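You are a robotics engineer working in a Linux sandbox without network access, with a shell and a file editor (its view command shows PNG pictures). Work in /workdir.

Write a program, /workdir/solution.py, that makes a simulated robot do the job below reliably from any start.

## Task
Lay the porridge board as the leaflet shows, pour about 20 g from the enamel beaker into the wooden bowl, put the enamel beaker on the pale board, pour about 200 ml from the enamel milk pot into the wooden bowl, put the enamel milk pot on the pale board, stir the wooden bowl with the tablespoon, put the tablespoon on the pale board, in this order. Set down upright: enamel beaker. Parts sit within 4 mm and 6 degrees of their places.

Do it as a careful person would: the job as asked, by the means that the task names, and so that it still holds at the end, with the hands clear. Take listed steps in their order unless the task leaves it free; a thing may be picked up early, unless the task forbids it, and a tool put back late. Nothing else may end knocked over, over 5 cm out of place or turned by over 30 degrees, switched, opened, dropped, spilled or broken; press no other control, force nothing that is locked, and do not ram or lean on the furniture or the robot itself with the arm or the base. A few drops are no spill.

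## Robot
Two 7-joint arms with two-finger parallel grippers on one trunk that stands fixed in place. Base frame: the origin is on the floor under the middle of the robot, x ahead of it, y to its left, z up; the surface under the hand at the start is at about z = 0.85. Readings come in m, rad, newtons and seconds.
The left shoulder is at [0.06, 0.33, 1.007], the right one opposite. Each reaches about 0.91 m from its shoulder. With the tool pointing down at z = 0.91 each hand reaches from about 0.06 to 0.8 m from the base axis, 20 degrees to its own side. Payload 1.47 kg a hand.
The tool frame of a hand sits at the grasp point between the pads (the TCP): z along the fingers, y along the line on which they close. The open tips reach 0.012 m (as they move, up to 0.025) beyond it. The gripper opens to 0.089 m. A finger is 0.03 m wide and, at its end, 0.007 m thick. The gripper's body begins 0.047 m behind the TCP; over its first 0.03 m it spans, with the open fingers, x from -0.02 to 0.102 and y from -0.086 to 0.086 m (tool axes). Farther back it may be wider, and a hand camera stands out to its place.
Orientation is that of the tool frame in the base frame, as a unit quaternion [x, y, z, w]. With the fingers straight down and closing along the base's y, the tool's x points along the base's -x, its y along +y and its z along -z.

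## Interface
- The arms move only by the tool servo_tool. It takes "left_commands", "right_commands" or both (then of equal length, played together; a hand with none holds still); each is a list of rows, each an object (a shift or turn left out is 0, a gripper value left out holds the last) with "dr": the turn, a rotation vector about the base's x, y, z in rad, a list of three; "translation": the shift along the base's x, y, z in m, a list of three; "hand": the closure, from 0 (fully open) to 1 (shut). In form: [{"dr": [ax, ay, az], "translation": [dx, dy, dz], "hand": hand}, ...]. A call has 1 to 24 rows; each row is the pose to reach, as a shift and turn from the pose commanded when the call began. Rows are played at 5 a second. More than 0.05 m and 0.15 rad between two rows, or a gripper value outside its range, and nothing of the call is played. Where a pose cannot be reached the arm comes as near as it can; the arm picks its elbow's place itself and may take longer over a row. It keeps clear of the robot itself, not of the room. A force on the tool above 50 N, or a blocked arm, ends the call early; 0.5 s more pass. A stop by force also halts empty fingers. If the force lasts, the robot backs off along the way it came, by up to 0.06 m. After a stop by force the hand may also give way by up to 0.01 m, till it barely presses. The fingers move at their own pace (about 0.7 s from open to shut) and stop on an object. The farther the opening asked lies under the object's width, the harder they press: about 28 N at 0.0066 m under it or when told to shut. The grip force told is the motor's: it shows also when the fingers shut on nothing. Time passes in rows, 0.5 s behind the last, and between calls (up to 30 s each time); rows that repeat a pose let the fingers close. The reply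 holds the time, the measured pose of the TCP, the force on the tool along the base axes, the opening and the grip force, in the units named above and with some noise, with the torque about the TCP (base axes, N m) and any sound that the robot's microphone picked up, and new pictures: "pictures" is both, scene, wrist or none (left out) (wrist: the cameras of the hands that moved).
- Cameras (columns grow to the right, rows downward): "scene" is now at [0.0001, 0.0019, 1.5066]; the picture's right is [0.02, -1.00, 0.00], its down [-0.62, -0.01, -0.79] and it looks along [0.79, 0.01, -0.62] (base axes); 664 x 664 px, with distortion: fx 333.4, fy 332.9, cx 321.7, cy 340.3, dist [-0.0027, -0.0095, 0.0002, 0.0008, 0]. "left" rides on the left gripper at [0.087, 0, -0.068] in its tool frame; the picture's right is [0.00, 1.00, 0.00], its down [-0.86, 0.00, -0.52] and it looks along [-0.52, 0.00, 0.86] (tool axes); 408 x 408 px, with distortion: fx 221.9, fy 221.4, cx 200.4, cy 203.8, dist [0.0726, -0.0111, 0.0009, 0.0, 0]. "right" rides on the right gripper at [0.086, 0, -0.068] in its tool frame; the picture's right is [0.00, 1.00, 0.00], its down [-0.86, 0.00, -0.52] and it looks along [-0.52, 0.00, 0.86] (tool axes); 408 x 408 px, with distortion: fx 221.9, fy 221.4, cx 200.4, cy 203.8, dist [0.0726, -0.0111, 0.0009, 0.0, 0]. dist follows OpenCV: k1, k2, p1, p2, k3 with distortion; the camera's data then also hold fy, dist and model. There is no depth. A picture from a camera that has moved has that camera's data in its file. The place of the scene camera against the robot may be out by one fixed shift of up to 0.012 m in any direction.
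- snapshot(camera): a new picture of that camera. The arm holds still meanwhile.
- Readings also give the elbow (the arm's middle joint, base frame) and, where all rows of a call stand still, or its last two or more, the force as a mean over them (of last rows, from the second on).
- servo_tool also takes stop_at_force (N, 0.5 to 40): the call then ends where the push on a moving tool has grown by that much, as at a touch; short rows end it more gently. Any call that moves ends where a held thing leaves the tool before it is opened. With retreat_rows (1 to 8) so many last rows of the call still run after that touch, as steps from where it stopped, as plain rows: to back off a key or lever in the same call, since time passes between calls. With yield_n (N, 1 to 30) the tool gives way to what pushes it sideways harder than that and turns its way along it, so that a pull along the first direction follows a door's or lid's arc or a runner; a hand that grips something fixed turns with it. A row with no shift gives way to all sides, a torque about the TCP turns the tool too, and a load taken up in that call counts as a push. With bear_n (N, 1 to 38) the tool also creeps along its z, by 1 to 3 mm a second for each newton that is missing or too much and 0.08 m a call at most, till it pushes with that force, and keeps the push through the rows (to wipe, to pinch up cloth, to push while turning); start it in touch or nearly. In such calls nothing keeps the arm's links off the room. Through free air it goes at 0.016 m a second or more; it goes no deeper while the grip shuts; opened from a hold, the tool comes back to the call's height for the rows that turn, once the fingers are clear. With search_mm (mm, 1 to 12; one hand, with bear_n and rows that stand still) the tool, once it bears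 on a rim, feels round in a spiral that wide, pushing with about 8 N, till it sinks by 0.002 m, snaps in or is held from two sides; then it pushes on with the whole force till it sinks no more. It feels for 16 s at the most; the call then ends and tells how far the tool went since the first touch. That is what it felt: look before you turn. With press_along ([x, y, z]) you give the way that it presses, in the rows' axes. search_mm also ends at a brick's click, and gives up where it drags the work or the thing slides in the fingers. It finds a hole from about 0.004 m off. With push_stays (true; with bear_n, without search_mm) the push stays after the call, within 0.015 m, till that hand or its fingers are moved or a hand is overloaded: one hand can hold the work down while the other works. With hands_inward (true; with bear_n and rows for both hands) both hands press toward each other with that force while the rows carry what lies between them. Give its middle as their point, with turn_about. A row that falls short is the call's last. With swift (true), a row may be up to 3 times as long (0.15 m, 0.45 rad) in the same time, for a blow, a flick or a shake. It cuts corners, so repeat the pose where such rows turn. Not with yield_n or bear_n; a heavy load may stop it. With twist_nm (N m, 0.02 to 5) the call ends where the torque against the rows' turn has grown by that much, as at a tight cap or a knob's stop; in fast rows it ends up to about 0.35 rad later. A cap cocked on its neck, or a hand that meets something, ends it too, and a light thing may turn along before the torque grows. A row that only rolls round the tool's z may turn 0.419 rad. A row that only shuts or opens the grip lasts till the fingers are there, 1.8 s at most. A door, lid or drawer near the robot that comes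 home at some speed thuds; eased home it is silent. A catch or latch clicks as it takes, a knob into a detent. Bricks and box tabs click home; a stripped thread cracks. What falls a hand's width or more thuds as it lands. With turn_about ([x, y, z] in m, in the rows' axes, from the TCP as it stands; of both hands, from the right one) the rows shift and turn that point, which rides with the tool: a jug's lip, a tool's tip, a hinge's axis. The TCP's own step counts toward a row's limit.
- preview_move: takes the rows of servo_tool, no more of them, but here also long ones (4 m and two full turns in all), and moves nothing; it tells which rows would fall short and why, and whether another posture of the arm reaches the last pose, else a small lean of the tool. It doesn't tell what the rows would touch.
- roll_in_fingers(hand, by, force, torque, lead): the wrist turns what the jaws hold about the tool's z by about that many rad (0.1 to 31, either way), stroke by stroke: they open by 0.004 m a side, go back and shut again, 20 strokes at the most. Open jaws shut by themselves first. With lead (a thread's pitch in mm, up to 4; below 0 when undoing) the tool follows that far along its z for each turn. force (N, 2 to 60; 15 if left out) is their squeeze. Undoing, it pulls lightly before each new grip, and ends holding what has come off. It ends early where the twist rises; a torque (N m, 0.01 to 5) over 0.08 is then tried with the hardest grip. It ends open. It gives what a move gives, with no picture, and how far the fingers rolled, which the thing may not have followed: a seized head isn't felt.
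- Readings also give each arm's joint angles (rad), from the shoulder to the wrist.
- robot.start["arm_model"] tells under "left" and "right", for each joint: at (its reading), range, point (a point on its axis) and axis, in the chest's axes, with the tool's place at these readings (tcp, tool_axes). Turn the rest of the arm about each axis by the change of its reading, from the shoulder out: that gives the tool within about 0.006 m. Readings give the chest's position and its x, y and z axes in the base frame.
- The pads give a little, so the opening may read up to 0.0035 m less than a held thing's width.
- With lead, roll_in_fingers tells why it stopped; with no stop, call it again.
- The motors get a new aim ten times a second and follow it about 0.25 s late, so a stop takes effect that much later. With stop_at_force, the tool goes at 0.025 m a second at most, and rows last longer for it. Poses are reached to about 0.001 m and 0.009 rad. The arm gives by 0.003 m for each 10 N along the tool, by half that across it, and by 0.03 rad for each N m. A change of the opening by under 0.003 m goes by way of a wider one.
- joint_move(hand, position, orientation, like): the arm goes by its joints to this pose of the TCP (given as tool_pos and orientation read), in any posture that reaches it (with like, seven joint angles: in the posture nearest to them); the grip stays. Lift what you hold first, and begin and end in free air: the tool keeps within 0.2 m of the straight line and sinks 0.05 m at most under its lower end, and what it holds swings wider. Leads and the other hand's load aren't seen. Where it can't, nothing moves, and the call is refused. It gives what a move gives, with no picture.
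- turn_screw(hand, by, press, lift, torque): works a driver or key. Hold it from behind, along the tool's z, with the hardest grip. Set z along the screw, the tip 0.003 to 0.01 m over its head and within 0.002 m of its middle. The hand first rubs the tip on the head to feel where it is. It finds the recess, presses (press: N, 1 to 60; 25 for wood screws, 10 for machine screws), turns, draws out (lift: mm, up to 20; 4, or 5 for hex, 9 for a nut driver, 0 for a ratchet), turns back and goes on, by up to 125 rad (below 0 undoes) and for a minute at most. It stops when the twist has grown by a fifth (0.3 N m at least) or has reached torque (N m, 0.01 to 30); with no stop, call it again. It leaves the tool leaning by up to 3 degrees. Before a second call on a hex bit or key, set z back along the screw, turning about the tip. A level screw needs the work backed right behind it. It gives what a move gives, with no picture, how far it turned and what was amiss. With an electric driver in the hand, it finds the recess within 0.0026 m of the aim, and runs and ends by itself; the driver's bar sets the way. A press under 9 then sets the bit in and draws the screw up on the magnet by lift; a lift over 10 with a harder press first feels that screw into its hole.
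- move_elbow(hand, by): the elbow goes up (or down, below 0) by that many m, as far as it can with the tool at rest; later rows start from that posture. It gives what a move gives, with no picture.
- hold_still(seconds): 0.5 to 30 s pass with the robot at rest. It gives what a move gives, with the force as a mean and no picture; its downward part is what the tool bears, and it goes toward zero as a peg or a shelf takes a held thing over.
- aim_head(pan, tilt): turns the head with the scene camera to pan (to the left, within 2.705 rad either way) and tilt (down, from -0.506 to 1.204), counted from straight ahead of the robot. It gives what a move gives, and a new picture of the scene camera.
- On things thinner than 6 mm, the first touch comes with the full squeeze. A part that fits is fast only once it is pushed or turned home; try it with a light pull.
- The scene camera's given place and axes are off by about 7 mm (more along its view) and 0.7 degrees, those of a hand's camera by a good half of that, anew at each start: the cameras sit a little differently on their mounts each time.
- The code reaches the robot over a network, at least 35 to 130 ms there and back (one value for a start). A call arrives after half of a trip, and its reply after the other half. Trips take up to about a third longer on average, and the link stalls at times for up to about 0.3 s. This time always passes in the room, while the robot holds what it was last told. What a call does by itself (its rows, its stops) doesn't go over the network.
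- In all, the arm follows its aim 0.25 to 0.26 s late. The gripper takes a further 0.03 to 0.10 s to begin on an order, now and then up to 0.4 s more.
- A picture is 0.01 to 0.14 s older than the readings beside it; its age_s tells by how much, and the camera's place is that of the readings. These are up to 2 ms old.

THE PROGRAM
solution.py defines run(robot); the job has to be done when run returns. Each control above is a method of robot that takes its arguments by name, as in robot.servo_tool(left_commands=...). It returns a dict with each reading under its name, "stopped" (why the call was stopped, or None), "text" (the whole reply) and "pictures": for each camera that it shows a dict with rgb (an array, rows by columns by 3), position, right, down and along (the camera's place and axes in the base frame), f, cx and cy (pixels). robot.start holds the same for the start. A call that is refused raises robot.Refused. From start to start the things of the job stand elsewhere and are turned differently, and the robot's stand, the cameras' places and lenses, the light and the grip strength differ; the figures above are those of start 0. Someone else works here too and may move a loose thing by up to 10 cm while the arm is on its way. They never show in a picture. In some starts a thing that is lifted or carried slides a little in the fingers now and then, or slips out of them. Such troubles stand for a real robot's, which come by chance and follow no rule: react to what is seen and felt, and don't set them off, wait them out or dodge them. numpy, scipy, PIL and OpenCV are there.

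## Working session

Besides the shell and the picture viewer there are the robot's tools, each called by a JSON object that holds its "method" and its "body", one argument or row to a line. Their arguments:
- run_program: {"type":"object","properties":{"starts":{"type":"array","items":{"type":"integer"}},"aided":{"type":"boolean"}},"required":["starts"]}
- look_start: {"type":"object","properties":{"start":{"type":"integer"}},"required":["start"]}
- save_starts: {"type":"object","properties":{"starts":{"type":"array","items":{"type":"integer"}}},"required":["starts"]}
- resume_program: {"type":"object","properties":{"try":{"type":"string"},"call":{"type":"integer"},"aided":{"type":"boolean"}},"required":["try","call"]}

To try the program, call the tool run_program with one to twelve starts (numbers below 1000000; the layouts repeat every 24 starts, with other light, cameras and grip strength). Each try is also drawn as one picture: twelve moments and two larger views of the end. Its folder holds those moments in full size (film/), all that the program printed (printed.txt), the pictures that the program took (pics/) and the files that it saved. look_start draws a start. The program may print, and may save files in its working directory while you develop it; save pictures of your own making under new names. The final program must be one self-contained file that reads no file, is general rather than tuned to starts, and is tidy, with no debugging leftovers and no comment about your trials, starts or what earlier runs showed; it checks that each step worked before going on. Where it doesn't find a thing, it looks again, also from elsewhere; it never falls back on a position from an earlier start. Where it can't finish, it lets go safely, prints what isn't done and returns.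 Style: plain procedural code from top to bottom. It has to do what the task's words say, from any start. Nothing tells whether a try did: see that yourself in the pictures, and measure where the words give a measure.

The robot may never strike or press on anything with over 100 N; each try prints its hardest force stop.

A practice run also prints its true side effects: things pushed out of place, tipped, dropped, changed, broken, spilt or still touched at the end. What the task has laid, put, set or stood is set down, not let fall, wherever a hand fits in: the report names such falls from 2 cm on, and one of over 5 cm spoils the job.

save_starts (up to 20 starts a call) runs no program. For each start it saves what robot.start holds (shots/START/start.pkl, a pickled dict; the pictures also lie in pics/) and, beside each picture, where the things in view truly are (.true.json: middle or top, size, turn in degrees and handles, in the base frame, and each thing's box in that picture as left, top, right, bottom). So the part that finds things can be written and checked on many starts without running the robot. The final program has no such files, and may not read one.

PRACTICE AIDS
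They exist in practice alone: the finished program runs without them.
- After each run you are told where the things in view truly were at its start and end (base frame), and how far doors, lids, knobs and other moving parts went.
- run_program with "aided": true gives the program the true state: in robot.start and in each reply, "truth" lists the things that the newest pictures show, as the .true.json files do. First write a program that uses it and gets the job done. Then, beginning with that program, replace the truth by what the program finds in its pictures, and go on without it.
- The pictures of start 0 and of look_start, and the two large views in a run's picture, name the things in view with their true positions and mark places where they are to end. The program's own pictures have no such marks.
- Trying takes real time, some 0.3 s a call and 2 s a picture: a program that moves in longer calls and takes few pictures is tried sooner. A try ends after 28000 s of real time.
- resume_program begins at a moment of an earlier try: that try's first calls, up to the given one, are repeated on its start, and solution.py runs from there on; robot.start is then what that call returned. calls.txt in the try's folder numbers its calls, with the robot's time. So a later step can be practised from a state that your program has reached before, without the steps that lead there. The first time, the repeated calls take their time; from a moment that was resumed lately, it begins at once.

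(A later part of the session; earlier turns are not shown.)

```bash
cd /workdir; python3 -c "
import json,glob,pickle
T={}
for s in range(24):
    seen={}
    for c in ['scene','left','right']:
        for t in json.load(open(f'shots/{s}/pics/000_{c}.true.json'))['things']:
            seen.setdefault(t['name'],t)
    T[s]=seen
names=list(T[0])
for n in names:
    print(n)
    for s in range(24):
        t=T[s].get(n)
        if t is None: print('  ',s,'missing'); continue
        if s<12 and t.get('tilt',0)==0: continue
        print('  ',s,t.get('centre',t.get('top')),t['yaw'],t.get('tilt'), {k:v for k,v in t.items() if k not in ('name','centre','top','size','yaw','tilt','foot_top_z','box','handles')})
print(set(n for s in T for n in T[s]))
"
python3 -c "
from PIL import Image
import pickle, numpy as np, cv2
def proj(p,P):
    d=P-p['position']; x=d@p['right']/(d@p['along']); y=d@p['down']/(d@p['along'])
    return x*p['f']+p['cx'], y*p['fy']+p['cy']
im=Image.new('RGB',(1500,1200))
for i in range(12):
    s=12+i
    p=pickle.load(open(f'shots/{s}/start.pkl','rb'))['pictures']['scene']
    u,v=proj(p,np.array([0.62,0.02,0.88]))
    c=Image.fromarray(p['rgb']).crop((int(u-250),int(v-160),int(u+250),int(v+140)))
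    im.paste(c,((i%3)*500,(i//3)*300))
im.save('/tmp/m0.png')
"
```

```text
porridge board
   12 [0.505, 0.071, 0.858] -88.0 0 {}
   13 [0.467, 0.079, 0.858] 14.0 0 {}
   14 [0.524, 0.086, 0.858] -89.0 0 {}
   15 [0.466, 0.086, 0.858] -91.0 0 {}
   16 [0.507, 0.154, 0.858] -90.0 0 {}
   17 [0.53, 0.05, 0.858] -90.0 0 {}
   18 [0.511, 0.07, 0.858] -89.0 0 {}
   19 [0.52, 0.045, 0.858] -94.0 0 {}
   20 [0.514, 0.062, 0.858] -92.0 0 {}
   21 [0.53, 0.15, 0.858] -90.0 0 {}
   22 [0.478, -0.024, 0.858] -174.0 0 {}
   23 [0.53, -0.05, 0.858] -90.0 0 {}
wooden bowl
   12 [0.53, 0.321, 0.882] 93.0 0 {}
   13 [0.491, 0.315, 0.882] -81.0 0 {}
   14 [0.497, 0.367, 0.882] -83.0 0 {}
   15 [0.512, 0.349, 0.882] -105.0 0 {}
   16 [0.5, 0.407, 0.882] -75.0 0 {}
   17 [0.488, 0.321, 0.882] -89.0 0 {}
   18 [0.498, 0.318, 0.882] -173.0 0 {}
   19 [0.506, 0.309, 0.882] 163.0 0 {}
   20 [0.505, 0.304, 0.882] -94.0 0 {}
   21 [0.469, 0.394, 0.882] -92.0 0 {}
   22 [0.47, 0.243, 0.882] -89.0 0 {}
   23 [0.479, 0.206, 0.882] -4.0 0 {}
raspberry jar
   5 [0.691, -0.02, 0.874] 4.0 90 {}
   12 [0.728, 0.31, 0.887] -106.0 0 {}
   13 [0.791, 0.162, 0.887] 88.0 0 {}
   14 [0.679, 0.142, 0.887] -178.0 0 {}
   15 [0.774, 0.245, 0.887] -129.0 0 {}
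   16 [0.771, 0.225, 0.887] -1.0 0 {}
   17 [0.653, 0.302, 0.887] 162.0 0 {}
   18 [0.735, 0.3, 0.887] -92.0 0 {}
   19 [0.654, 0.295, 0.887] -32.0 0 {}
   20 [0.651, 0.309, 0.887] -1.0 0 {}
   21 [0.697, 0.446, 0.887] -40.0 0 {}
   22 [0.601, 0.229, 0.876] 157.0 0 {}
   23 [0.689, 0.247, 0.887] 57.0 0 {}
hazelnut jar
   1 [0.678, 0.051, 0.881] -172.0 16 {}
   8 [0.601, 0.327, 0.874] 95.0 90 {}
   12 [0.775, 0.134, 0.887] -32.0 0 {}
   13 [0.697, 0.058, 0.881] 30.0 16 {}
   14 [0.782, 0.209, 0.887] -116.0 0 {}
   15 [0.679, 0.168, 0.887] -74.0 0 {}
   16 [0.678, 0.337, 0.887] 133.0 0 {}
   17 [0.732, 0.293, 0.887] 29.0 0 {}
   18 [0.698, 0.093, 0.887] 65.0 0 {}
   19 [0.747, 0.163, 0.887] 179.0 0 {}
   20 [0.72, 0.323, 0.887] -106.0 0 {}
   21 [0.686, 0.102, 0.876] -58.0 0 {}
   22 [0.801, 0.131, 0.887] -42.0 0 {}
   23 [0.754, 0.136, 0.887] -10.0 0 {}
enamel beaker
   12 [0.657, -0.1, 0.893] 102.0 0 {}
   13 [0.653, -0.139, 0.893] 39.0 0 {}
   14 [0.649, -0.214, 0.893] 133.0 0 {}
   15 [0.651, -0.156, 0.893] 21.0 0 {}
   16 [0.69, 0.092, 0.893] -171.0 0 {}
   17 [0.657, -0.195, 0.893] 54.0 0 {}
   18 [0.682, -0.072, 0.893] -120.0 0 {}
   19 [0.654, -0.217, 0.893] 60.0 0 {}
   20 [0.63, -0.205, 0.893] 45.0 0 {}
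   21 [0.694, -0.073, 0.893] 101.0 0 {}
   22 [0.637, -0.273, 0.893] 170.0 0 {}
   23 [0.653, -0.285, 0.893] 159.0 0 {}
pale board
   12 [0.721, 0.243, 0.861] -88.0 None {}
   13 [0.727, 0.243, 0.861] -88.0 None {}
   14 [0.724, 0.292, 0.861] -88.0 None {}
   15 [0.718, 0.295, 0.861] -91.0 None {}
   16 missing
   17 [0.72, 0.235, 0.861] -90.0 None {}
   18 [0.72, 0.235, 0.861] -90.0 None {}
   19 [0.725, 0.244, 0.861] -91.0 None {}
   20 [0.72, 0.235, 0.861] -90.0 None {}
   21 [0.72, 0.335, 0.861] -90.0 None {}
   22 [0.74, 0.193, 0.861] -90.0 None {}
   23 [0.727, 0.139, 0.861] -92.0 None {}
enamel milk pot
   12 [0.453, -0.178, 0.9] -153.0 0 {}
   13 [0.503, -0.171, 0.9] 96.0 0 {}
   14 [0.509, -0.17, 0.9] 74.0 0 {}
   15 [0.495, -0.173, 0.9] -10.0 0 {}
   16 [0.526, -0.127, 0.9] -121.0 0 {}
   17 [0.501, -0.248, 0.9] 175.0 0 {}
   18 [0.562, -0.189, 0.9] -3.0 0 {}
   19 [0.47, -0.213, 0.9] -61.0 0 {}
   20 [0.498, -0.189, 0.9] 83.0 0 {}
   21 [0.52, -0.065, 0.9] 90.0 0 {}
   22 [0.497, -0.254, 0.9] -19.0 0 {}
   23 [0.52, -0.265, 0.9] 90.0 0 {}
tablespoon
   12 [0.515, -0.341, 0.859] -17.0 0 {}
   13 [0.577, -0.3, 0.859] -179.0 0 {}
   14 [0.588, -0.325, 0.859] 6.0 0 {}
   15 [0.622, -0.286, 0.859] -2.0 0 {}
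   16 [0.689, -0.21, 0.859] 81.0 0 {}
   17 [0.568, -0.372, 0.859] 5.0 0 {}
   18 [0.585, -0.356, 0.859] -175.0 0 {}
   19 [0.533, -0.362, 0.859] 2.0 0 {}
   20 [0.55, -0.325, 0.859] -9.0 0 {}
   21 [0.572, -0.205, 0.859] -13.0 0 {}
   22 [0.554, -0.378, 0.859] -6.0 0 {}
   23 [0.564, -0.413, 0.859] 165.0 0 {}
{'kitchen scale tare button', 'pale board', 'kitchen scale', 'hazelnut jar', 'enamel beaker', 'enamel milk pot', 'trivet', 'wooden bowl', 'tablespoon', 'raspberry jar', 'porridge board'}
```

View /tmp/m0.png

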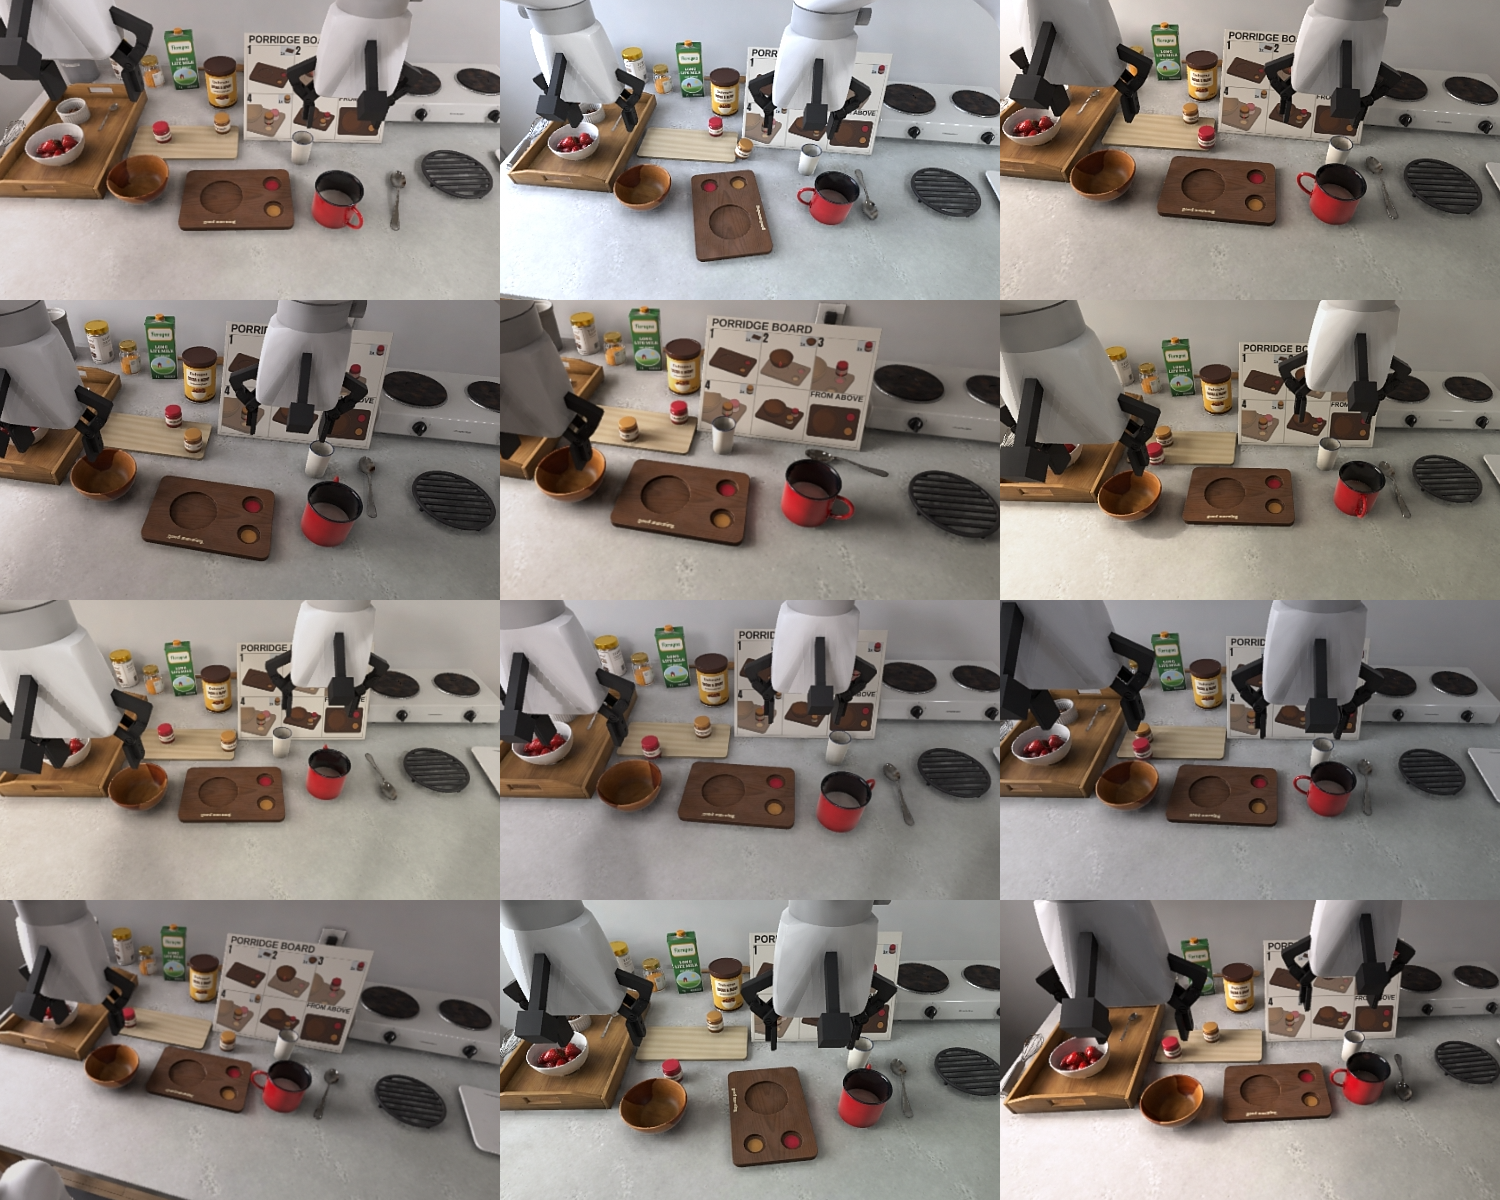

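```bash
cd /workdir; mkdir -p dev; cat > dev/base.py <<'EOF'
import numpy as np, cv2, pickle
from scipy.spatial.transform import Rotation as Rot

class S: pass
G = S()
DOWN = np.array([[-1.,0,0],[0,1,0],[0,0,-1]])
def rz(a): return Rot.from_rotvec([0,0,a]).as_matrix()
def ry(a): return Rot.from_rotvec([0,a,0]).as_matrix()
def rx(a): return Rot.from_rotvec([a,0,0]).as_matrix()
def init(robot):
    G.r=robot; G.last=robot.start; G.cmd={}
    for h in ('left','right'): G.cmd[h]=pose(h)
def pose(h):
    return np.array(G.last[h+'_tool_pos']), Rot.from_quat(G.last[h+'_orientation']).as_matrix()
def move(h,p,R=None,hand=None,step=0.045,turn=0.14,hold=0,**kw):
    p0,R0=G.cmd[h]
    p=np.array(p,float); R=R0 if R is None else R
    rv=Rot.from_matrix(R@R0.T).as_rotvec()
    n=max(1,int(np.ceil(max(np.linalg.norm(p-p0)/step,np.linalg.norm(rv)/turn))))
    pts=[(p0+(p-p0)*k/n,Rot.from_rotvec(rv*k/n).as_matrix()@R0) for k in range(1,n+1)]
    pts+= [pts[-1]]*hold
    while pts:
        a,A=G.cmd[h]; ch=pts[:24]; pts=pts[24:]
        rows=[{'translation':list(map(float,q-a)),'dr':list(map(float,Rot.from_matrix(Q@A.T).as_rotvec()))} for q,Q in ch]
        if hand is not None:
            for r in rows: r['hand']=hand
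        G.last=G.r.servo_tool(**{h+'_commands':rows},**kw)
        G.cmd[h]=ch[-1]
        if G.last['stopped']:
            print('stopped',G.last['stopped']); G.cmd[h]=pose(h); break
    return G.last
def truth(name,src=None):
    for t in (src or G.r.start)['truth']:
        if t['name']==name: return t
CAM=np.array([0.087,0,-0.068]); ALONG=np.array([-0.518,0,0.855])
def aim(target,R,dist):
    return np.array(target)-R@ALONG*dist-R@CAM
EOF
cat > dev/e1.py <<'EOF'
def run(robot):
    init(robot)
    print(robot.start['truth'])
    move('left',[0.25,0.45,1.15]); move('right',[0.25,-0.45,1.15])
    print(G.last['text'])
    r=robot.aim_head(pan=0.0,tilt=0.7); print(r['text'])
    for s in (0.5,0.5,0.5,2,2,2,5,5,5,15,15,30):
        r=robot.hold_still(seconds=s); print(s,r['time'],r['right_wrist_force'],r['right_ft_torque'],r['left_wrist_force'],r['left_ft_torque'])
    print(r['text'])
    # leaflet
    R=ry(-0.65)@DOWN
    for y in (-0.05,-0.13,0.03):
        move('right',aim([0.82,y,0.97],R,0.24),R,pictures='wrist'); print(G.last['right_tool_pos'],G.cmd['right'][0])
    R=ry(0.3)@DOWN
    for n,d in (('enamel beaker',0.2),('enamel milk pot',0.24),('tablespoon',0.22),('porridge board',0.25)):
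        t=truth(n)
        p=aim(t['centre'],R,d)
        move('right',[*G.cmd['right'][0][:2],1.1],R); move('right',[p[0],p[1],1.1],R)
        move('right',p,R,pictures='wrist'); print(n,G.last['right_tool_pos'],G.cmd['right'][0])
    move('right',[0.5,-0.1,1.1],DOWN);move('right',[0.25,-0.45,1.15])
    R=DOWN
    for n,d in (('wooden bowl',0.22),('raspberry jar',0.16),('hazelnut jar',0.16)):
        t=truth(n)
        p=aim(t['centre'],R,d)
        move('left',[*G.cmd['left'][0][:2],1.1],R); move('left',[p[0],p[1],1.1],R)
        move('left',p,R,pictures='wrist'); print(n,G.last['left_tool_pos'],G.cmd['left'][0])
    move('left',[0.4,0.3,1.15],DOWN)
    # force against orientation, empty
    move('right',[0.4,-0.2,1.15],DOWN)
    for R in (DOWN,ry(-0.7)@DOWN,ry(-1.4)@DOWN,rx(0.7)@ry(-1.4)@DOWN,DOWN):
        move('right',[0.45,-0.2,1.15],R)
        for s in (2,4,4):
            r=robot.hold_still(seconds=s); print(s,r['right_wrist_force'],r['right_ft_torque'],r['right_tool_pos'],r['right_orientation'])
    r=robot.preview_move(right_commands=[{'translation':[0.6,0,0]},{'translation':[0,0,0],'dr':[0,0,3]}]); print(r)
EOF
cat dev/base.py dev/e1.py > solution.py
```

```text
(no output)
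```

{"method": "run_program", "body": {
  "starts": [0],
  "aided": true
}}

```text
start 0: the program ran to its end; ended at 218 s after 64 calls; force stops 0; side effects: none; picture: runs/003_start0/film.png
truly, at the start (base frame, m): porridge board middle [0.52, 0.058, 0.858], turned -90.0 degrees; wooden bowl middle [0.523, 0.304, 0.882], turned -88.0 degrees; raspberry jar middle [0.706, 0.301, 0.887], turned 106.0 degrees; hazelnut jar middle [0.784, 0.169, 0.887], turned 147.0 degrees; enamel beaker middle [0.698, -0.073, 0.893], turned -10.0 degrees; pale board top [0.727, 0.239, 0.861], turned -87.0 degrees; enamel milk pot middle [0.518, -0.221, 0.9], turned 93.0 degrees; tablespoon middle [0.594, -0.38, 0.859], turned 179.0 degrees
truly, at the end (base frame, m): porridge board middle [0.52, 0.058, 0.858], turned -90.0 degrees; wooden bowl middle [0.523, 0.304, 0.882], turned -88.0 degrees; raspberry jar middle [0.706, 0.301, 0.887], turned 106.0 degrees; hazelnut jar middle [0.784, 0.169, 0.887], turned 147.0 degrees; enamel beaker middle [0.698, -0.073, 0.893], turned -10.0 degrees; pale board top [0.727, 0.239, 0.861], turned -87.0 degrees; enamel milk pot middle [0.518, -0.221, 0.9], turned 93.0 degrees; tablespoon middle [0.594, -0.38, 0.859], turned 179.0 degrees; strawberry middle [0.613, 0.572, 0.889], turned -154.0 degrees; strawberry middle [0.632, 0.599, 0.909], turned -66.0 degrees; trivet middle [0.605, -0.525, 0.859], turned -86.0 degrees; strawberry middle [0.64, 0.546, 0.891], turned 153.0 degrees; strawberry middle [0.654, 0.549, 0.912], turned 106.0 degrees; porridge leaflet middle [0.859, -0.147, 0.983], turned -92.0 degrees; strawberry middle [0.617, 0.604, 0.888], turned -86.0 degrees
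truly, parts that move: left hot plate heat dial turns from 210 (shut) to 0 (open) degrees: 210 at the start, 210 to 210 on the way, 210 at the end; right hot plate heat dial turns from 210 (shut) to 0 (open) degrees: 210 at the start, 210 to 210 on the way, 210 at the end
1: joint 1 at its end (1 is at the shoulder); short by 0.198 m and 0.0 rad; another posture of the arm reaches the last pose)', 'right hand would fall short': 'row 1, 2 (row 1: joint 1 at its end (1 is at the shoulder); short by 0.198 m and 0.0 rad; another posture of the arm reaches the last pose)', 'truth': [{'name': 'porridge board', 'centre': [0.52, 0.058, 0.858], 'size': [0.28, 0.19, 0.016], 'yaw': -90.0, 'tilt': 0, 'foot_top_z': [0.85, 0.866]}, {'name': 'wooden bowl', 'centre': [0.523, 0.304, 0.882], 'size': [0.154, 0.154, 0.063], 'yaw': -88.0, 'tilt': 0, 'foot_top_z': [0.85, 0.913]}, {'name': 'raspberry jar', 'centre': [0.706, 0.301, 0.887], 'size': [0.048, 0.048, 0.052], 'yaw': 106.0, 'tilt': 0, 'foot_top_z': [0.861, 0.913]}, {'name': 'hazelnut jar', 'centre': [0.784, 0.169, 0.887], 'size': [0.048, 0.048, 0.052], 'yaw': 147.0, 'tilt': 0, 'foot_top_z': [0.861, 0.913]}, {'name': 'enamel beaker', 'centre': [0.698, -0.073, 0.893], 'size': [0.056, 0.056, 0.085], 'yaw': -10.0, 'tilt': 0, 'foot_top_z': [0.85, 0.935]}, {'name': 'pale board', 'top': [0.727, 0.239, 0.861], 'size': [0.32, 0.15], 'yaw': -87.0}, {'name': 'enamel milk pot', 'centre': [0.518, -0.221, 0.9], 'size': [0.15, 0.11, 0.1], 'yaw': 93.0, 'tilt': 0, 'foot_top_z': [0.85, 0.95], 'handles': [[0.515, -0.152, 0.914]]}, {'name': 'tablespoon', 'centre': [0.594, -0.38, 0.859], 'size': [0.198, 0.041, 0.019], 'yaw': 179.0, 'tilt': 0, 'foot_top_z': [0.85, 0.869], 'handles': [[0.624, -0.381, 0.859]]}, {'name': 'strawberry', 'centre': [0.613, 0.572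, 0.889], 'size': [0.04, 0.034, 0.032], 'yaw': -154.0, 'tilt': 10, 'foot_top_z': [0.869, 0.909]}, {'name': 'strawberry', 'centre': [0.632, 0.599, 0.909], 'size': [0.04, 0.034, 0.032], 'yaw': -66.0, 'tilt': 71, 'foot_top_z': [0.883, 0.934]}, {'name': 'trivet', 'centre': [0.605, -0.525, 0.859], 'size': [0.18, 0.18, 0.018], 'yaw': -86.0, 'tilt': 0, 'foot_top_z': [0.85, 0.868]}, {'name': 'strawberry', 'centre': [0.64, 0.546, 0.891], 'size': [0.039, 0.034, 0.029], 'yaw': 153.0, 'tilt': 34, 'foot_top_z': [0.865, 0.917]}, {'name': 'strawberry', 'centre': [0.654, 0.549, 0.912], 'size': [0.039, 0.034, 0.029], 'yaw': 106.0, 'tilt': 25, 'foot_top_z': [0.89, 0.933]}, {'name': 'porridge leaflet', 'centre': [0.859, -0.147, 0.983], 'size': [0.42, 0.193, 0.265], 'yaw': -92.0, 'tilt': 0, 'foot_top_z': [0.85, 1.115]}, {'name': 'strawberry', 'centre': [0.617, 0.604, 0.888], 'size': [0.039, 0.034, 0.029], 'yaw': -86.0, 'tilt': 30, 'foot_top_z': [0.864, 0.913]}], 'pictures': {}}
```

```bash
cd /workdir; ls runs/003_start0 runs/003_start0/pics; cut -c1-400 runs/003_start0/printed.txt
```

```text
runs/003_start0:
calls.txt
film
film.png
pics
printed.txt
solution.py

runs/003_start0/pics:
000_left.json
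000_left.png
000_right.json
000_right.png
000_scene.json
000_scene.png
004_scene.json
004_scene.png
025_right.json
025_right.png
026_right.json
026_right.png
028_right.json
028_right.png
031_right.json
031_right.png
035_right.json
035_right.png
039_right.json
039_right.png
043_right.json
043_right.png
049_left.json
049_left.png
052_left.json
052_left.png
056_left.json
056_left.png
[{'name': 'porridge board', 'centre': [0.52, 0.058, 0.858], 'size': [0.28, 0.19, 0.016], 'yaw': -90.0, 'tilt': 0, 'foot_top_z': [0.85, 0.866]}, {'name': 'wooden bowl', 'centre': [0.523, 0.304, 0.882], 'size': [0.154, 0.154, 0.063], 'yaw': -88.0, 'tilt': 0, 'foot_top_z': [0.85, 0.913]}, {'name': 'raspberry jar', 'centre': [0.706, 0.301, 0.887], 'size': [0.048, 0.048, 0.052], 'yaw': 106.0, 'tilt': 0
time: 5.6
left_tool_pos: [0.2501, 0.4502, 1.1478]
left_orientation: [0.0, 1.0, 0.0, 0.0]
left_wrist_force: [0.4, -0.5, -1.0]
left_ft_torque: [0.04, 0.03, -0.01]
left_width: 0.0887
left_grip_force: 0.1
left_joint angles: [0.848, -1.147, -0.499, 2.096, -0.524, 2.077, -2.787]
left_elbow: [-0.0876, 0.5323, 1.1707]
right_tool_pos: [0.2499, -0.45, 1.1511]
right_orientation: [0.0, 1.0, 0.0, 0.0]
right_wrist_force: [0.1, -0.1, 0.9]
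right_ft_torque: [0.01, -0.03, 0.0]
right_width: 0.0888
right_grip_force: 0.0
right_joint angles: [0.848, -1.138, -0.497, 2.084, -0.52, 2.08, -2.789]
right_elbow: [-0.0852, -0.5318, 1.1716]
right joints allow a turn about the tool's z of: [6.283, -1.222]
chest position: [-0.0002, 0.0001, 1.0069]
chest axes: [[1.0, 0.0, 0.0], [0.0, 1.0, 0.0], [0.0, 0.0, 1.0]]
head pan, tilt: [0.017, 0.665]
time: 6.8
left_tool_pos: [0.2501, 0.4502, 1.1478]
left_orientation: [0.0, 1.0, 0.0, 0.0]
left_wrist_force: [0.3, 0.4, 0.7]
left_ft_torque: [-0.01, -0.03, 0.0]
left_width: 0.0887
left_grip_force: 0.1
left_joint angles: [0.848, -1.147, -0.499, 2.096, -0.524, 2.077, -2.787]
left_elbow: [-0.0876, 0.5323, 1.1707]
right_tool_pos: [0.2499, -0.4499, 1.151]
right_orientation: [0.0, 1.0, 0.0, 0.0]
right_wrist_force: [0.6, 0.1, -0.5]
right_ft_torque: [0.02, 0.02, -0.01]
right_width: 0.0888
right_grip_force: 0.0
right_joint angles: [0.848, -1.138, -0.497, 2.086, -0.52, 2.08, -2.789]
right_elbow: [-0.0852, -0.5318, 1.1716]
chest position: [-0.0002, 0.0001, 1.0069]
chest axes: [[1.0, 0.0, 0.0], [0.0, 1.0, 0.0], [0.0, 0.0, 1.0]]
head pan, tilt: [0.0, 0.698]
0.5 7.9 [0.3, -0.9, 0.5] [0.02, 0.01, -0.01] [-0.4, 0.2, 0.8] [-0.01, 0.02, 0.03]
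0.5 9.0 [0.1, 0.3, 0.1] [0.02, 0.0, -0.03] [-0.5, 0.4, 0.7] [-0.03, 0.01, -0.01]
0.5 10.2 [0.5, -0.1, 0.5] [0.0, 0.01, -0.03] [0.5, -0.3, -0.4] [-0.04, -0.02, -0.01]
2 12.8 [1.0, -0.1, 0.1] [-0.03, 0.03, 0.03] [-0.4, 0.0, 0.1] [0.01, -0.04, -0.02]
2 15.4 [1.1, 0.2, -0.7] [0.01, -0.02, -0.01] [-0.2, -0.2, -0.1] [-0.03, -0.03, -0.03]
2 18.0 [1.0, 0.3, 0.0] [-0.02, -0.02, 0.01] [0.0, -0.1, -0.1] [0.0, -0.03, 0.01]
5 23.6 [0.0, 0.1, 0.5] [-0.03, 0.05, 0.02] [-0.3, -0.3, -0.8] [0.01, -0.02, 0.02]
5 29.2 [0.6, -0.7, -0.2] [-0.03, 0.0, -0.01] [-0.2, 0.2, -0.4] [0.0, -0.02, 0.0]
5 34.9 [-0.7, 0.0, -0.7] [-0.02, -0.01, -0.03] [-0.1, 0.5, 0.6] [-0.02, -0.01, 0.0]
15 50.5 [0.4, 0.0, -0.3] [-0.04, 0.03, -0.03] [-0.7, -0.4, 0.8] [0.03, -0.02, 0.01]
15 66.1 [0.5, 0.5, -0.3] [0.01, -0.03, 0.01] [-0.9, 0.6, -0.6] [0.01, -0.04, -0.02]
30 96.7 [1.0, -0.4, -0.4] [-0.01, 0.02, 0.0] [0.5, 0.0, -0.4] [0.02, -0.03, 0.0]
time: 96.7
left_tool_pos: [0.2502, 0.4502, 1.1478]
left_orientation: [0.0, 1.0, 0.0, 0.0]
left_wrist_force: [0.5, 0.0, -0.4]
left_mean force: [0.0, -0.03, -0.01]
left_ft_torque: [0.02, -0.03, 0.0]
left_width: 0.0887
left_grip_force: 0.1
left_joint angles: [0.848, -1.147, -0.499, 2.096, -0.524, 2.077, -2.787]
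left_elbow: [-0.0876, 0.5323, 1.1707]
right_tool_pos: [0.2499, -0.4499, 1.1511]
right_orientation: [0.0, 1.0, 0.0, 0.0]
right_wrist_force: [1.0, -0.4, -0.4]
right_mean force: [0.03, 0.01, -0.02]
right_ft_torque: [-0.01, 0.02, 0.0]
right_width: 0.0888
right_grip_force: 0.0
right_joint angles: [0.848, -1.138, -0.497, 2.086, -0.52, 2.08, -2.789]
right_elbow: [-0.0852, -0.5318, 1.1716]
chest position: [-0.0002, 0.0001, 1.0069]
chest axes: [[1.0, 0.0, 0.0], [0.0, 1.0, 0.0], [0.0, 0.0, 1.0]]
head pan, tilt: [0.0, 0.698]
[0.7074, -0.0488, 1.0578] [ 0.70725858 -0.05        1.05663714]
[0.7073, -0.1267, 1.0573] [ 0.70725858 -0.13        1.05663714]
[0.7062, 0.0288, 1.0535] [0.70725858 0.03       1.05663714]
enamel beaker [0.7124, -0.0745, 0.9623] [ 0.71258    -0.073       0.99630529]
enamel milk pot [0.5219, -0.2228, 1.011] [ 0.52289221 -0.221       1.04210098]
tablespoon [0.6018, -0.383, 0.9493] [ 0.60373611 -0.38        0.98170314]
porridge board [0.521, 0.0552, 0.9783] [0.52247027 0.058      1.0097999 ]
wooden bowl [0.4954, 0.3032, 1.0018] [0.49604 0.304   1.0021 ]
raspberry jar [0.6874, 0.3033, 0.956] [0.71012 0.301   0.9558 ]
hazelnut jar [0.6917, 0.2953, 0.955] [0.78812 0.169   0.9558 ]
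2 [0.6, 0.3, -0.3] [-0.01, -0.01, 0.04] [0.4478, -0.2004, 1.1185] [0.001, 0.946, 0.0, 0.326]
4 [0.8, -1.1, -0.7] [-0.02, 0.01, 0.03] [0.4478, -0.2004, 1.1185] [0.001, 0.946, 0.0, 0.326]
4 [-0.6, -0.7, 0.2] [0.02, 0.01, 0.02] [0.4478, -0.2004, 1.1185] [0.001, 0.946, 0.0, 0.326]
2 [-0.1, -0.1, -0.2] [-0.03, -0.02, 0.0] [0.4485, -0.2002, 1.1185] [0.0, 0.778, 0.0, 0.629]
4 [0.6, 0.4, 0.5] [-0.01, -0.03, -0.02] [0.4485, -0.2002, 1.1185] [0.0, 0.778, 0.0, 0.629]
4 [0.4, 0.1, -0.2] [0.01, -0.02, 0.03] [0.4485, -0.2002, 1.1185] [0.0, 0.778, 0.0, 0.629]
2 [-1.3, -0.1, -0.3] [0.01, -0.01, 0.0] [0.4483, -0.2004, 1.1183] [-0.001, 0.515, 0.001, 0.857]
4 [-0.1, -0.8, 0.3] [0.01, 0.04, 0.01] [0.4483, -0.2004, 1.1183] [-0.001, 0.515, 0.001, 0.857]
4 [-0.6, -0.2, -0.2] [-0.01, -0.02, -0.02] [0.4483, -0.2004, 1.1183] [-0.001, 0.515, 0.001, 0.857]
2 [0.0, -0.4, -0.2] [0.02, -0.01, 0.01] [0.4482, -0.2013, 1.118] [0.294, 0.482, 0.174, 0.807]
4 [0.1, 0.7, 0.4] [-0.01, 0.01, 0.02] [0.4482, -0.2013, 1.118] [0.294, 0.482, 0.174, 0.807]
4 [0.5, -0.8, -0.5] [0.01, 0.05, -0.01] [0.4482, -0.2013, 1.118] [0.294, 0.482, 0.174, 0.807]
2 [0.5, -0.3, 0.8] [0.0, 0.01, 0.0] [0.4498, -0.1998, 1.1177] [0.002, 0.945, -0.001, 0.326]
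4 [0.8, 0.1, -0.3] [-0.01, -0.04, -0.01] [0.4498, -0.1998, 1.1177] [0.002, 0.945, -0.001, 0.326]
4 [0.0, -0.3, 0.4] [0.0, 0.01, 0.02] [0.4498, -0.1998, 1.1177] [0.002, 0.945, -0.001, 0.326]
{'stopped': None, 'text': 'right hand would fall short: row 1, 2 (row 1: joint 1 at its end (1 is at the shoulder); short by 0.198 m and 0.0 rad; another posture of the arm reaches the last pose)', 'right hand would fall short': 'row 1, 2 (row 1: joint 1 at its end (1 is at the shoulder); short by 0.198 m and 0.0 rad; another posture of the arm reaches the last pose)', 'truth': [{'name': 'porridge
```

```bash
cd /workdir; cut -c1-300 runs/003_start0/calls.txt | head -70; python3 -c "
from PIL import Image
import glob
f=sorted(glob.glob('runs/003_start0/pics/0[2-9]*_*.png'))
im=Image.new('RGB',(408*4,408*3))
for i,x in enumerate(f): im.paste(Image.open(x),((i%4)*408,(i//4)*408))
im.save('/tmp/m0.png')
"
```

```text
1 2.5 s servo_tool
2 5.6 s servo_tool
3 6.8 s aim_head
4 7.9 s hold_still
5 9.0 s hold_still
6 10.2 s hold_still
7 12.8 s hold_still
8 15.4 s hold_still
9 18.0 s hold_still
10 23.6 s hold_still
11 29.2 s hold_still
12 34.9 s hold_still
13 50.5 s hold_still
14 66.1 s hold_still
15 96.7 s hold_still
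16 101.0 s servo_tool
17 102.8 s servo_tool
18 105.0 s servo_tool
19 106.2 s servo_tool
20 107.5 s servo_tool
21 108.9 s servo_tool
22 110.9 s servo_tool
23 112.9 s servo_tool
24 113.9 s servo_tool
25 114.9 s servo_tool
26 117.1 s servo_tool
27 119.1 s servo_tool
28 120.5 s servo_tool
29 123.1 s servo_tool
30 125.1 s servo_tool
31 126.8 s servo_tool
32 129.5 s servo_tool
33 131.2 s servo_tool
34 133.2 s servo_tool
35 134.6 s servo_tool
36 135.8 s servo_tool
37 138.2 s servo_tool
38 139.8 s servo_tool
39 141.5 s servo_tool
40 142.7 s servo_tool
41 144.4 s servo_tool
42 147.2 s servo_tool
43 149.2 s servo_tool
44 150.4 s servo_tool
45 153.0 s hold_still
46 157.6 s hold_still
47 162.2 s hold_still
48 163.9 s servo_tool
49 166.5 s hold_still
50 171.1 s hold_still
51 175.7 s hold_still
52 177.3 s servo_tool
53 180.0 s hold_still
54 184.6 s hold_still
55 189.2 s hold_still
56 190.8 s servo_tool
57 193.4 s hold_still
58 198.0 s hold_still
59 202.7 s hold_still
60 205.5 s servo_tool
61 208.1 s hold_still
62 212.7 s hold_still
63 217.3 s hold_still
64 217.4 s preview_move
```

View /tmp/m0.png

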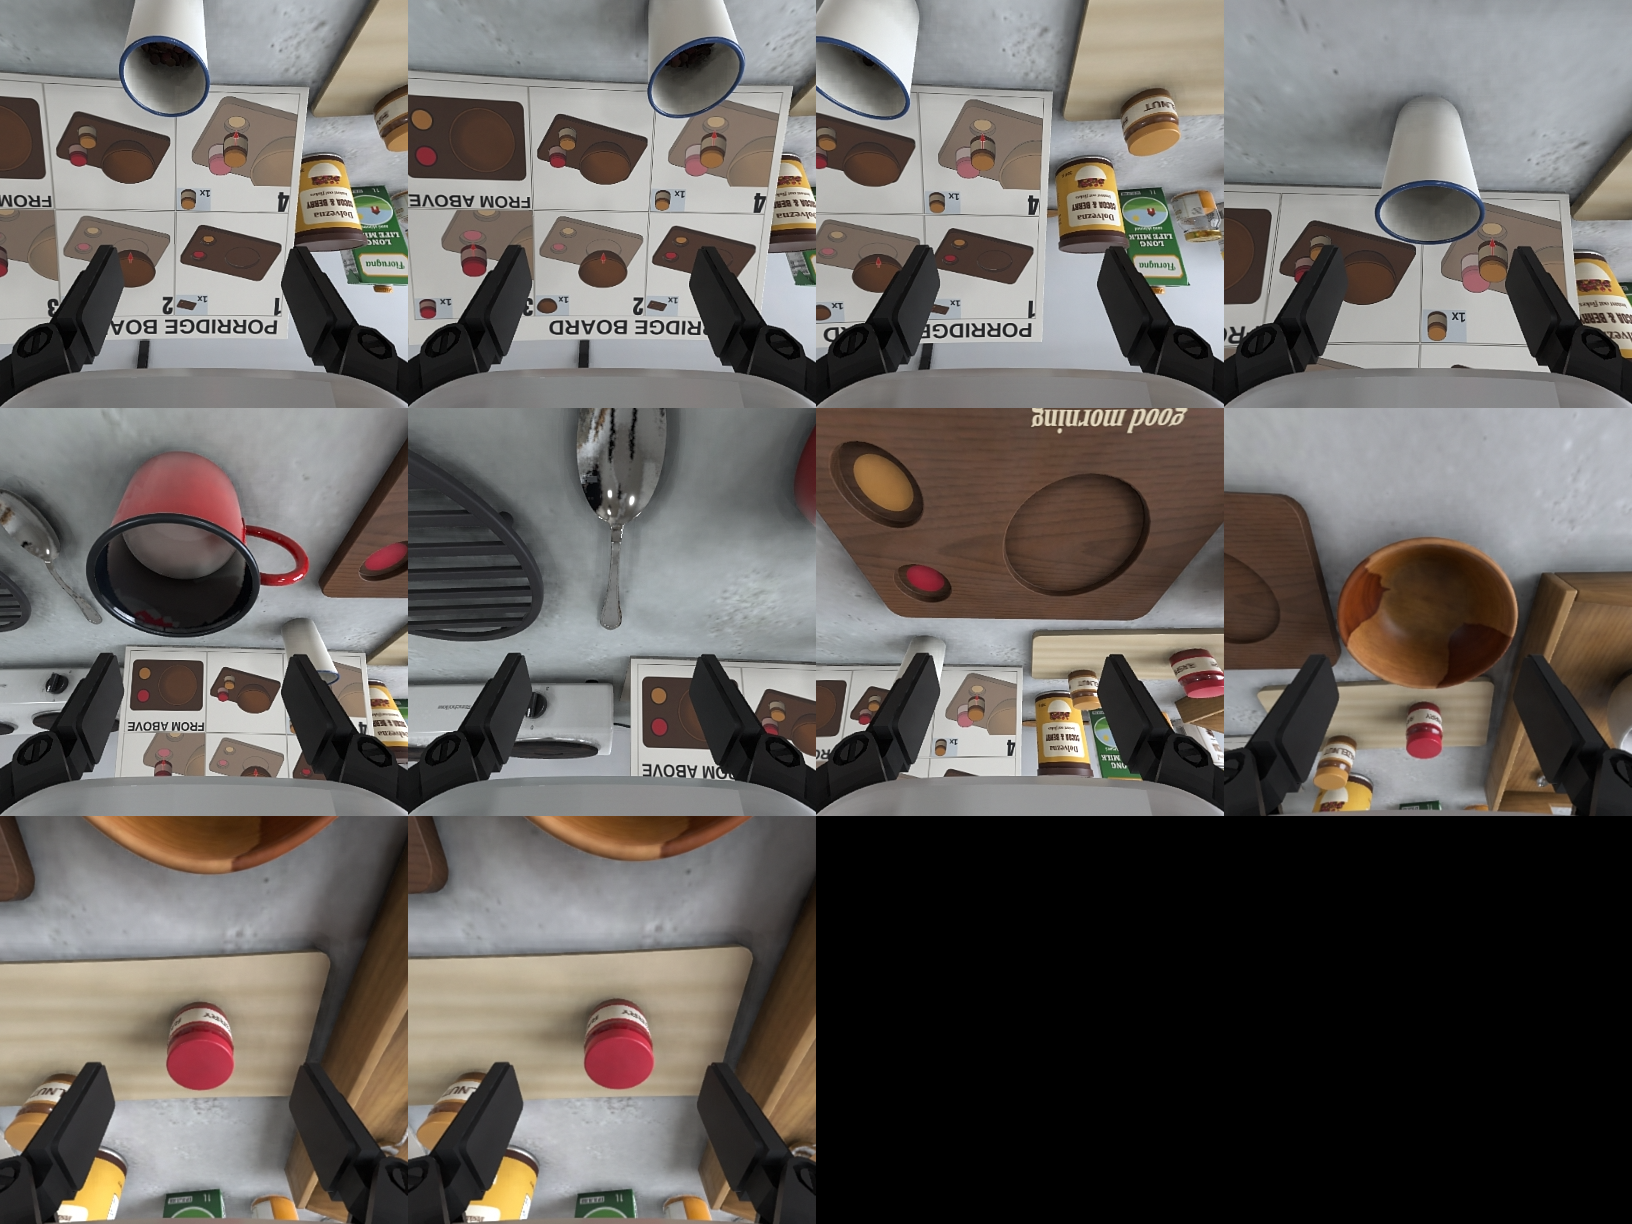

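View /workdir/runs/003_start0/film.png

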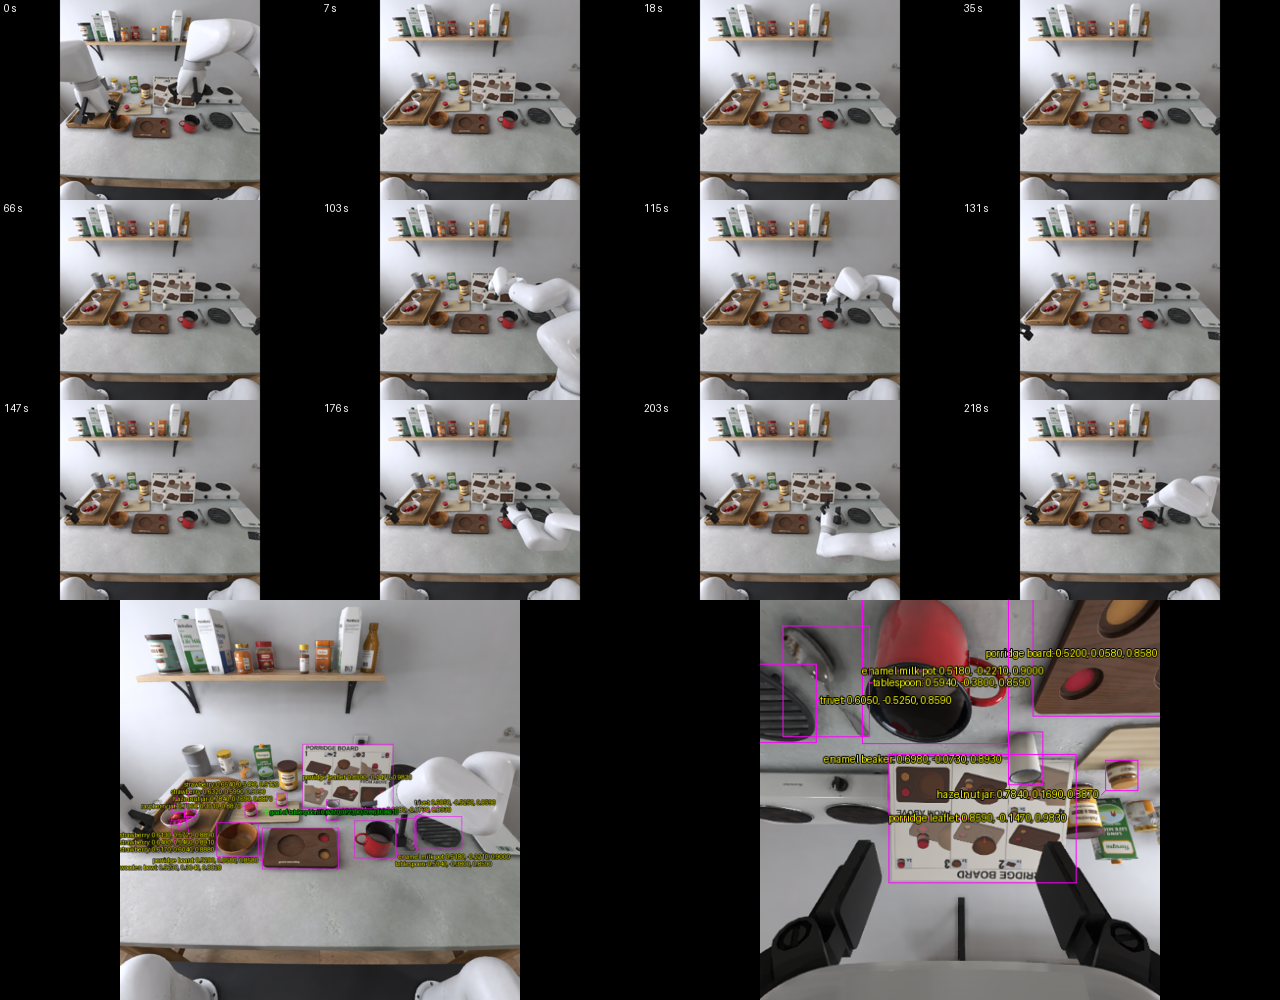

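```bash
cd /workdir; cat > dev/base.py <<'EOF'
import numpy as np, cv2, pickle, time
from scipy.spatial.transform import Rotation as Rot

class S: pass
G = S()
UP=np.array([0,0,1.])
def rot(v): return Rot.from_rotvec(v).as_matrix()
def rz(a): return rot([0,0,a])
def ry(a): return rot([0,a,0])
def rx(a): return rot([a,0,0])
def rvec(R): return Rot.from_matrix(R).as_rotvec()
def tool(yaw,lean=0.):
    """camera toward yaw, fingers leaning toward yaw by lean"""
    return rz(yaw)@ry(-lean)@np.diag([1.,-1,-1])
def init(robot):
    G.r=robot; G.last=robot.start; G.log=[]; G.pics=[]
    G.model=robot.start.get('arm_model') or pickle.load(open('/workdir/shots/0/start.pkl','rb'))['arm_model']
def note(r):
    G.last=r
    G.log.append({k:v for k,v in r.items() if k not in('pictures','text')})
    return r
def pose(h):
    return np.array(G.last[h+'_tool_pos']), Rot.from_quat(G.last[h+'_orientation']).as_matrix()
def joints(h): return np.array(G.last[h+'_joint angles'])
def fk(h,q):
    m=G.model[h]; R=np.eye(3); t=np.array([0,0,1.007]); P=[];A=[]
    for i in range(7):
        p=np.array(m['point'][i]); a=np.array(m['axis'][i]); a=a/np.linalg.norm(a)
        P.append(R@p+t); A.append(R@a)
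        Q=rot(a*(q[i]-m['at'][i])); t=t+R@(p-Q@p); R=R@Q
    return R@np.array(m['tcp'])+t, R@np.array(m['tool_axes']).T, np.array(P), np.array(A)
def ik(h,p,R,q,it=60):
    lo,hi=np.array(G.model[h]['range']).T; q=np.array(q,float)
    for k in range(it):
        t,Q,P,A=fk(h,q); e=np.r_[p-t,0.3*rvec(R@Q.T)]
        if np.linalg.norm(e)<2e-4: break
        J=np.r_[np.cross(A,t-P).T,0.3*A.T]
        dq=J.T@np.linalg.solve(J@J.T+1e-4*np.eye(6),e)
        q=np.clip(q+dq*min(1,0.3/np.abs(dq).max()),lo+0.03,hi-0.03)
    return q,np.linalg.norm(e)
def path(h,way,hand=None,step=0.045,turn=0.14,hold=0,**kw):
    p0,R0=pose(h); pts=[]
    for p,R in way:
        p=np.array(p,float); R=R0 if R is None else R
        rv=rvec(R@R0.T)
        n=max(1,int(np.ceil(max(np.linalg.norm(p-p0)/step,np.linalg.norm(rv)/turn))))
        pts+=[(p0+(p-p0)*k/n,rot(rv*k/n)@R0) for k in range(1,n+1)]
        p0,R0=p,R
    pts+= [pts[-1]]*hold
    pic=kw.pop('pictures',None)
    while pts:
        a,A=pose(h); ch=pts[:24]; pts=pts[24:]
        rows=[{'translation':list(map(float,q-a)),'dr':list(map(float,rvec(Q@A.T)))} for q,Q in ch]
        if hand is not None:
            for r in rows: r['hand']=hand
        if not pts and pic: kw['pictures']=pic
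        note(G.r.servo_tool(**{h+'_commands':rows},**kw))
        a,A=pose(h); e=np.linalg.norm(a-ch[-1][0]); er=np.linalg.norm(rvec(A@ch[-1][1].T))
        if G.last['stopped']:
            print('stopped',G.last['stopped']); break
        if e>0.005 or er>0.04:
            print('short',h,round(e,4),round(er,3),ch[-1][0],joints(h)); break
    return G.last
def move(h,p,R=None,**kw): return path(h,[(p,R)],**kw)
def grip(h,c,n=2):
    return note(G.r.servo_tool(**{h+'_commands':[{'hand':c}]*n}))
def jump(h,p,R,like=None):
    kw={} if like is None else {'like':list(map(float,like))}
    return note(G.r.joint_move(hand=h,position=list(map(float,p)),orientation=list(map(float,Rot.from_matrix(R).as_quat())),**kw))
def snap(c,tag=''):
    r=G.r.snapshot(camera=c); p=dict(r['pictures'][c]); p['cam']=c; p['tag']=tag; p['truth']=r.get('truth')
    p['tool']={h:pose(h) for h in('left','right')}; p['width']={h:G.last[h+'_width'] for h in('left','right')}
    G.pics.append(p); return p
def weigh(h,s=10):
    return np.array(note(G.r.hold_still(seconds=s))[h+'_mean force'])
def dump():
    pickle.dump((G.log,G.pics),open('log.pkl','wb'))
def truth(name,src=None):
    for t in (src or G.r.start)['truth']:
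        if t['name']==name: return t
CAM=np.array([0.087,0,-0.068]); ALONG=np.array([-0.518,0,0.855])
def aim(target,R,dist):
    return np.array(target)-R@ALONG*dist-R@CAM
np.set_printoptions(precision=4,suppress=True,linewidth=160)
EOF
cat > dev/e2.py <<'EOF'
def run(robot):
    init(robot)
    try: go(robot)
    finally: dump()
def mv(h,p,R,**kw):
    q=joints(h); a,A=pose(h); rv=rvec(R@A.T)
    for k in range(1,21): q,e=ik(h,a+(np.array(p)-a)*k/20,rot(rv*k/20)@A,q)
    move(h,p,R,**kw)
    print(h,np.array(p),'pred',q.round(2),round(e,4),'got',joints(h).round(2),'fk err',(fk(h,joints(h))[0]-pose(h)[0])*1000,'elbow',G.last[h+'_elbow'][2])
def go(robot):
    move('left',[0.25,0.45,1.15]); move('right',[0.25,-0.45,1.15])
    note(robot.aim_head(pan=0.0,tilt=0.8)); snap('scene')
    b=np.array(truth('porridge board')['centre'])
    for h,s in (('left',1),('right',-1)):
        for yaw,lean,d in ((180,0,0.3),(180,25,0.28),(120,20,0.3),(60,25,0.28),(0,30,0.3),(0,30,0.2),(0,0,0.27),(0,60,0.27),(-60,25,0.28),(-120,20,0.28)):
            R=tool(np.radians(yaw*s),np.radians(lean)); p=aim(b,R,d)
            if yaw==180 and lean==0: mv(h,[0.4,s*0.2,1.12],R)
            mv(h,p,R); snap(h,'board')
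        mv(h,[0.4,s*0.2,1.12],tool(0,0.3))
        mv(h,[0.25,s*0.45,1.15],tool(0,0.3))
    for h,n,views in (('left','wooden bowl',((0,30,0.2),(0,60,0.22),(0,80,0.25),(-45,95,0.3))),('left','raspberry jar',((0,60,0.17),(0,80,0.2),(0,35,0.15))),('left','hazelnut jar',((0,60,0.17),(0,80,0.2))),
        ('right','enamel beaker',((20,35,0.17),(20,60,0.2),(40,80,0.22))),('right','enamel milk pot',((0,30,0.24),(0,60,0.24),(0,90,0.27))),('right','tablespoon',((0,30,0.2),(70,30,0.2),(80,60,0.22)))):
        c=np.array(truth(n)['centre'])
        for yaw,lean,d in views:
            R=tool(np.radians(yaw),np.radians(lean)); p=aim(c,R,d)
            if p[2]<0.98 and lean>70: p[2]=0.98
            a,A=pose(h)
            if (yaw,lean,d)==views[0]: mv(h,[a[0]-0.05,a[1],1.08],A); mv(h,[p[0]-0.05,p[1],1.08],R)
            mv(h,p,R); snap(h,n)
        if n=='hazelnut jar': mv(h,[0.5,0.3,1.12],tool(0,0.6)); mv(h,[0.25,0.45,1.15],tool(0,0.3))
EOF
cat dev/base.py dev/e2.py > solution.py
```

```text
(no output)
```

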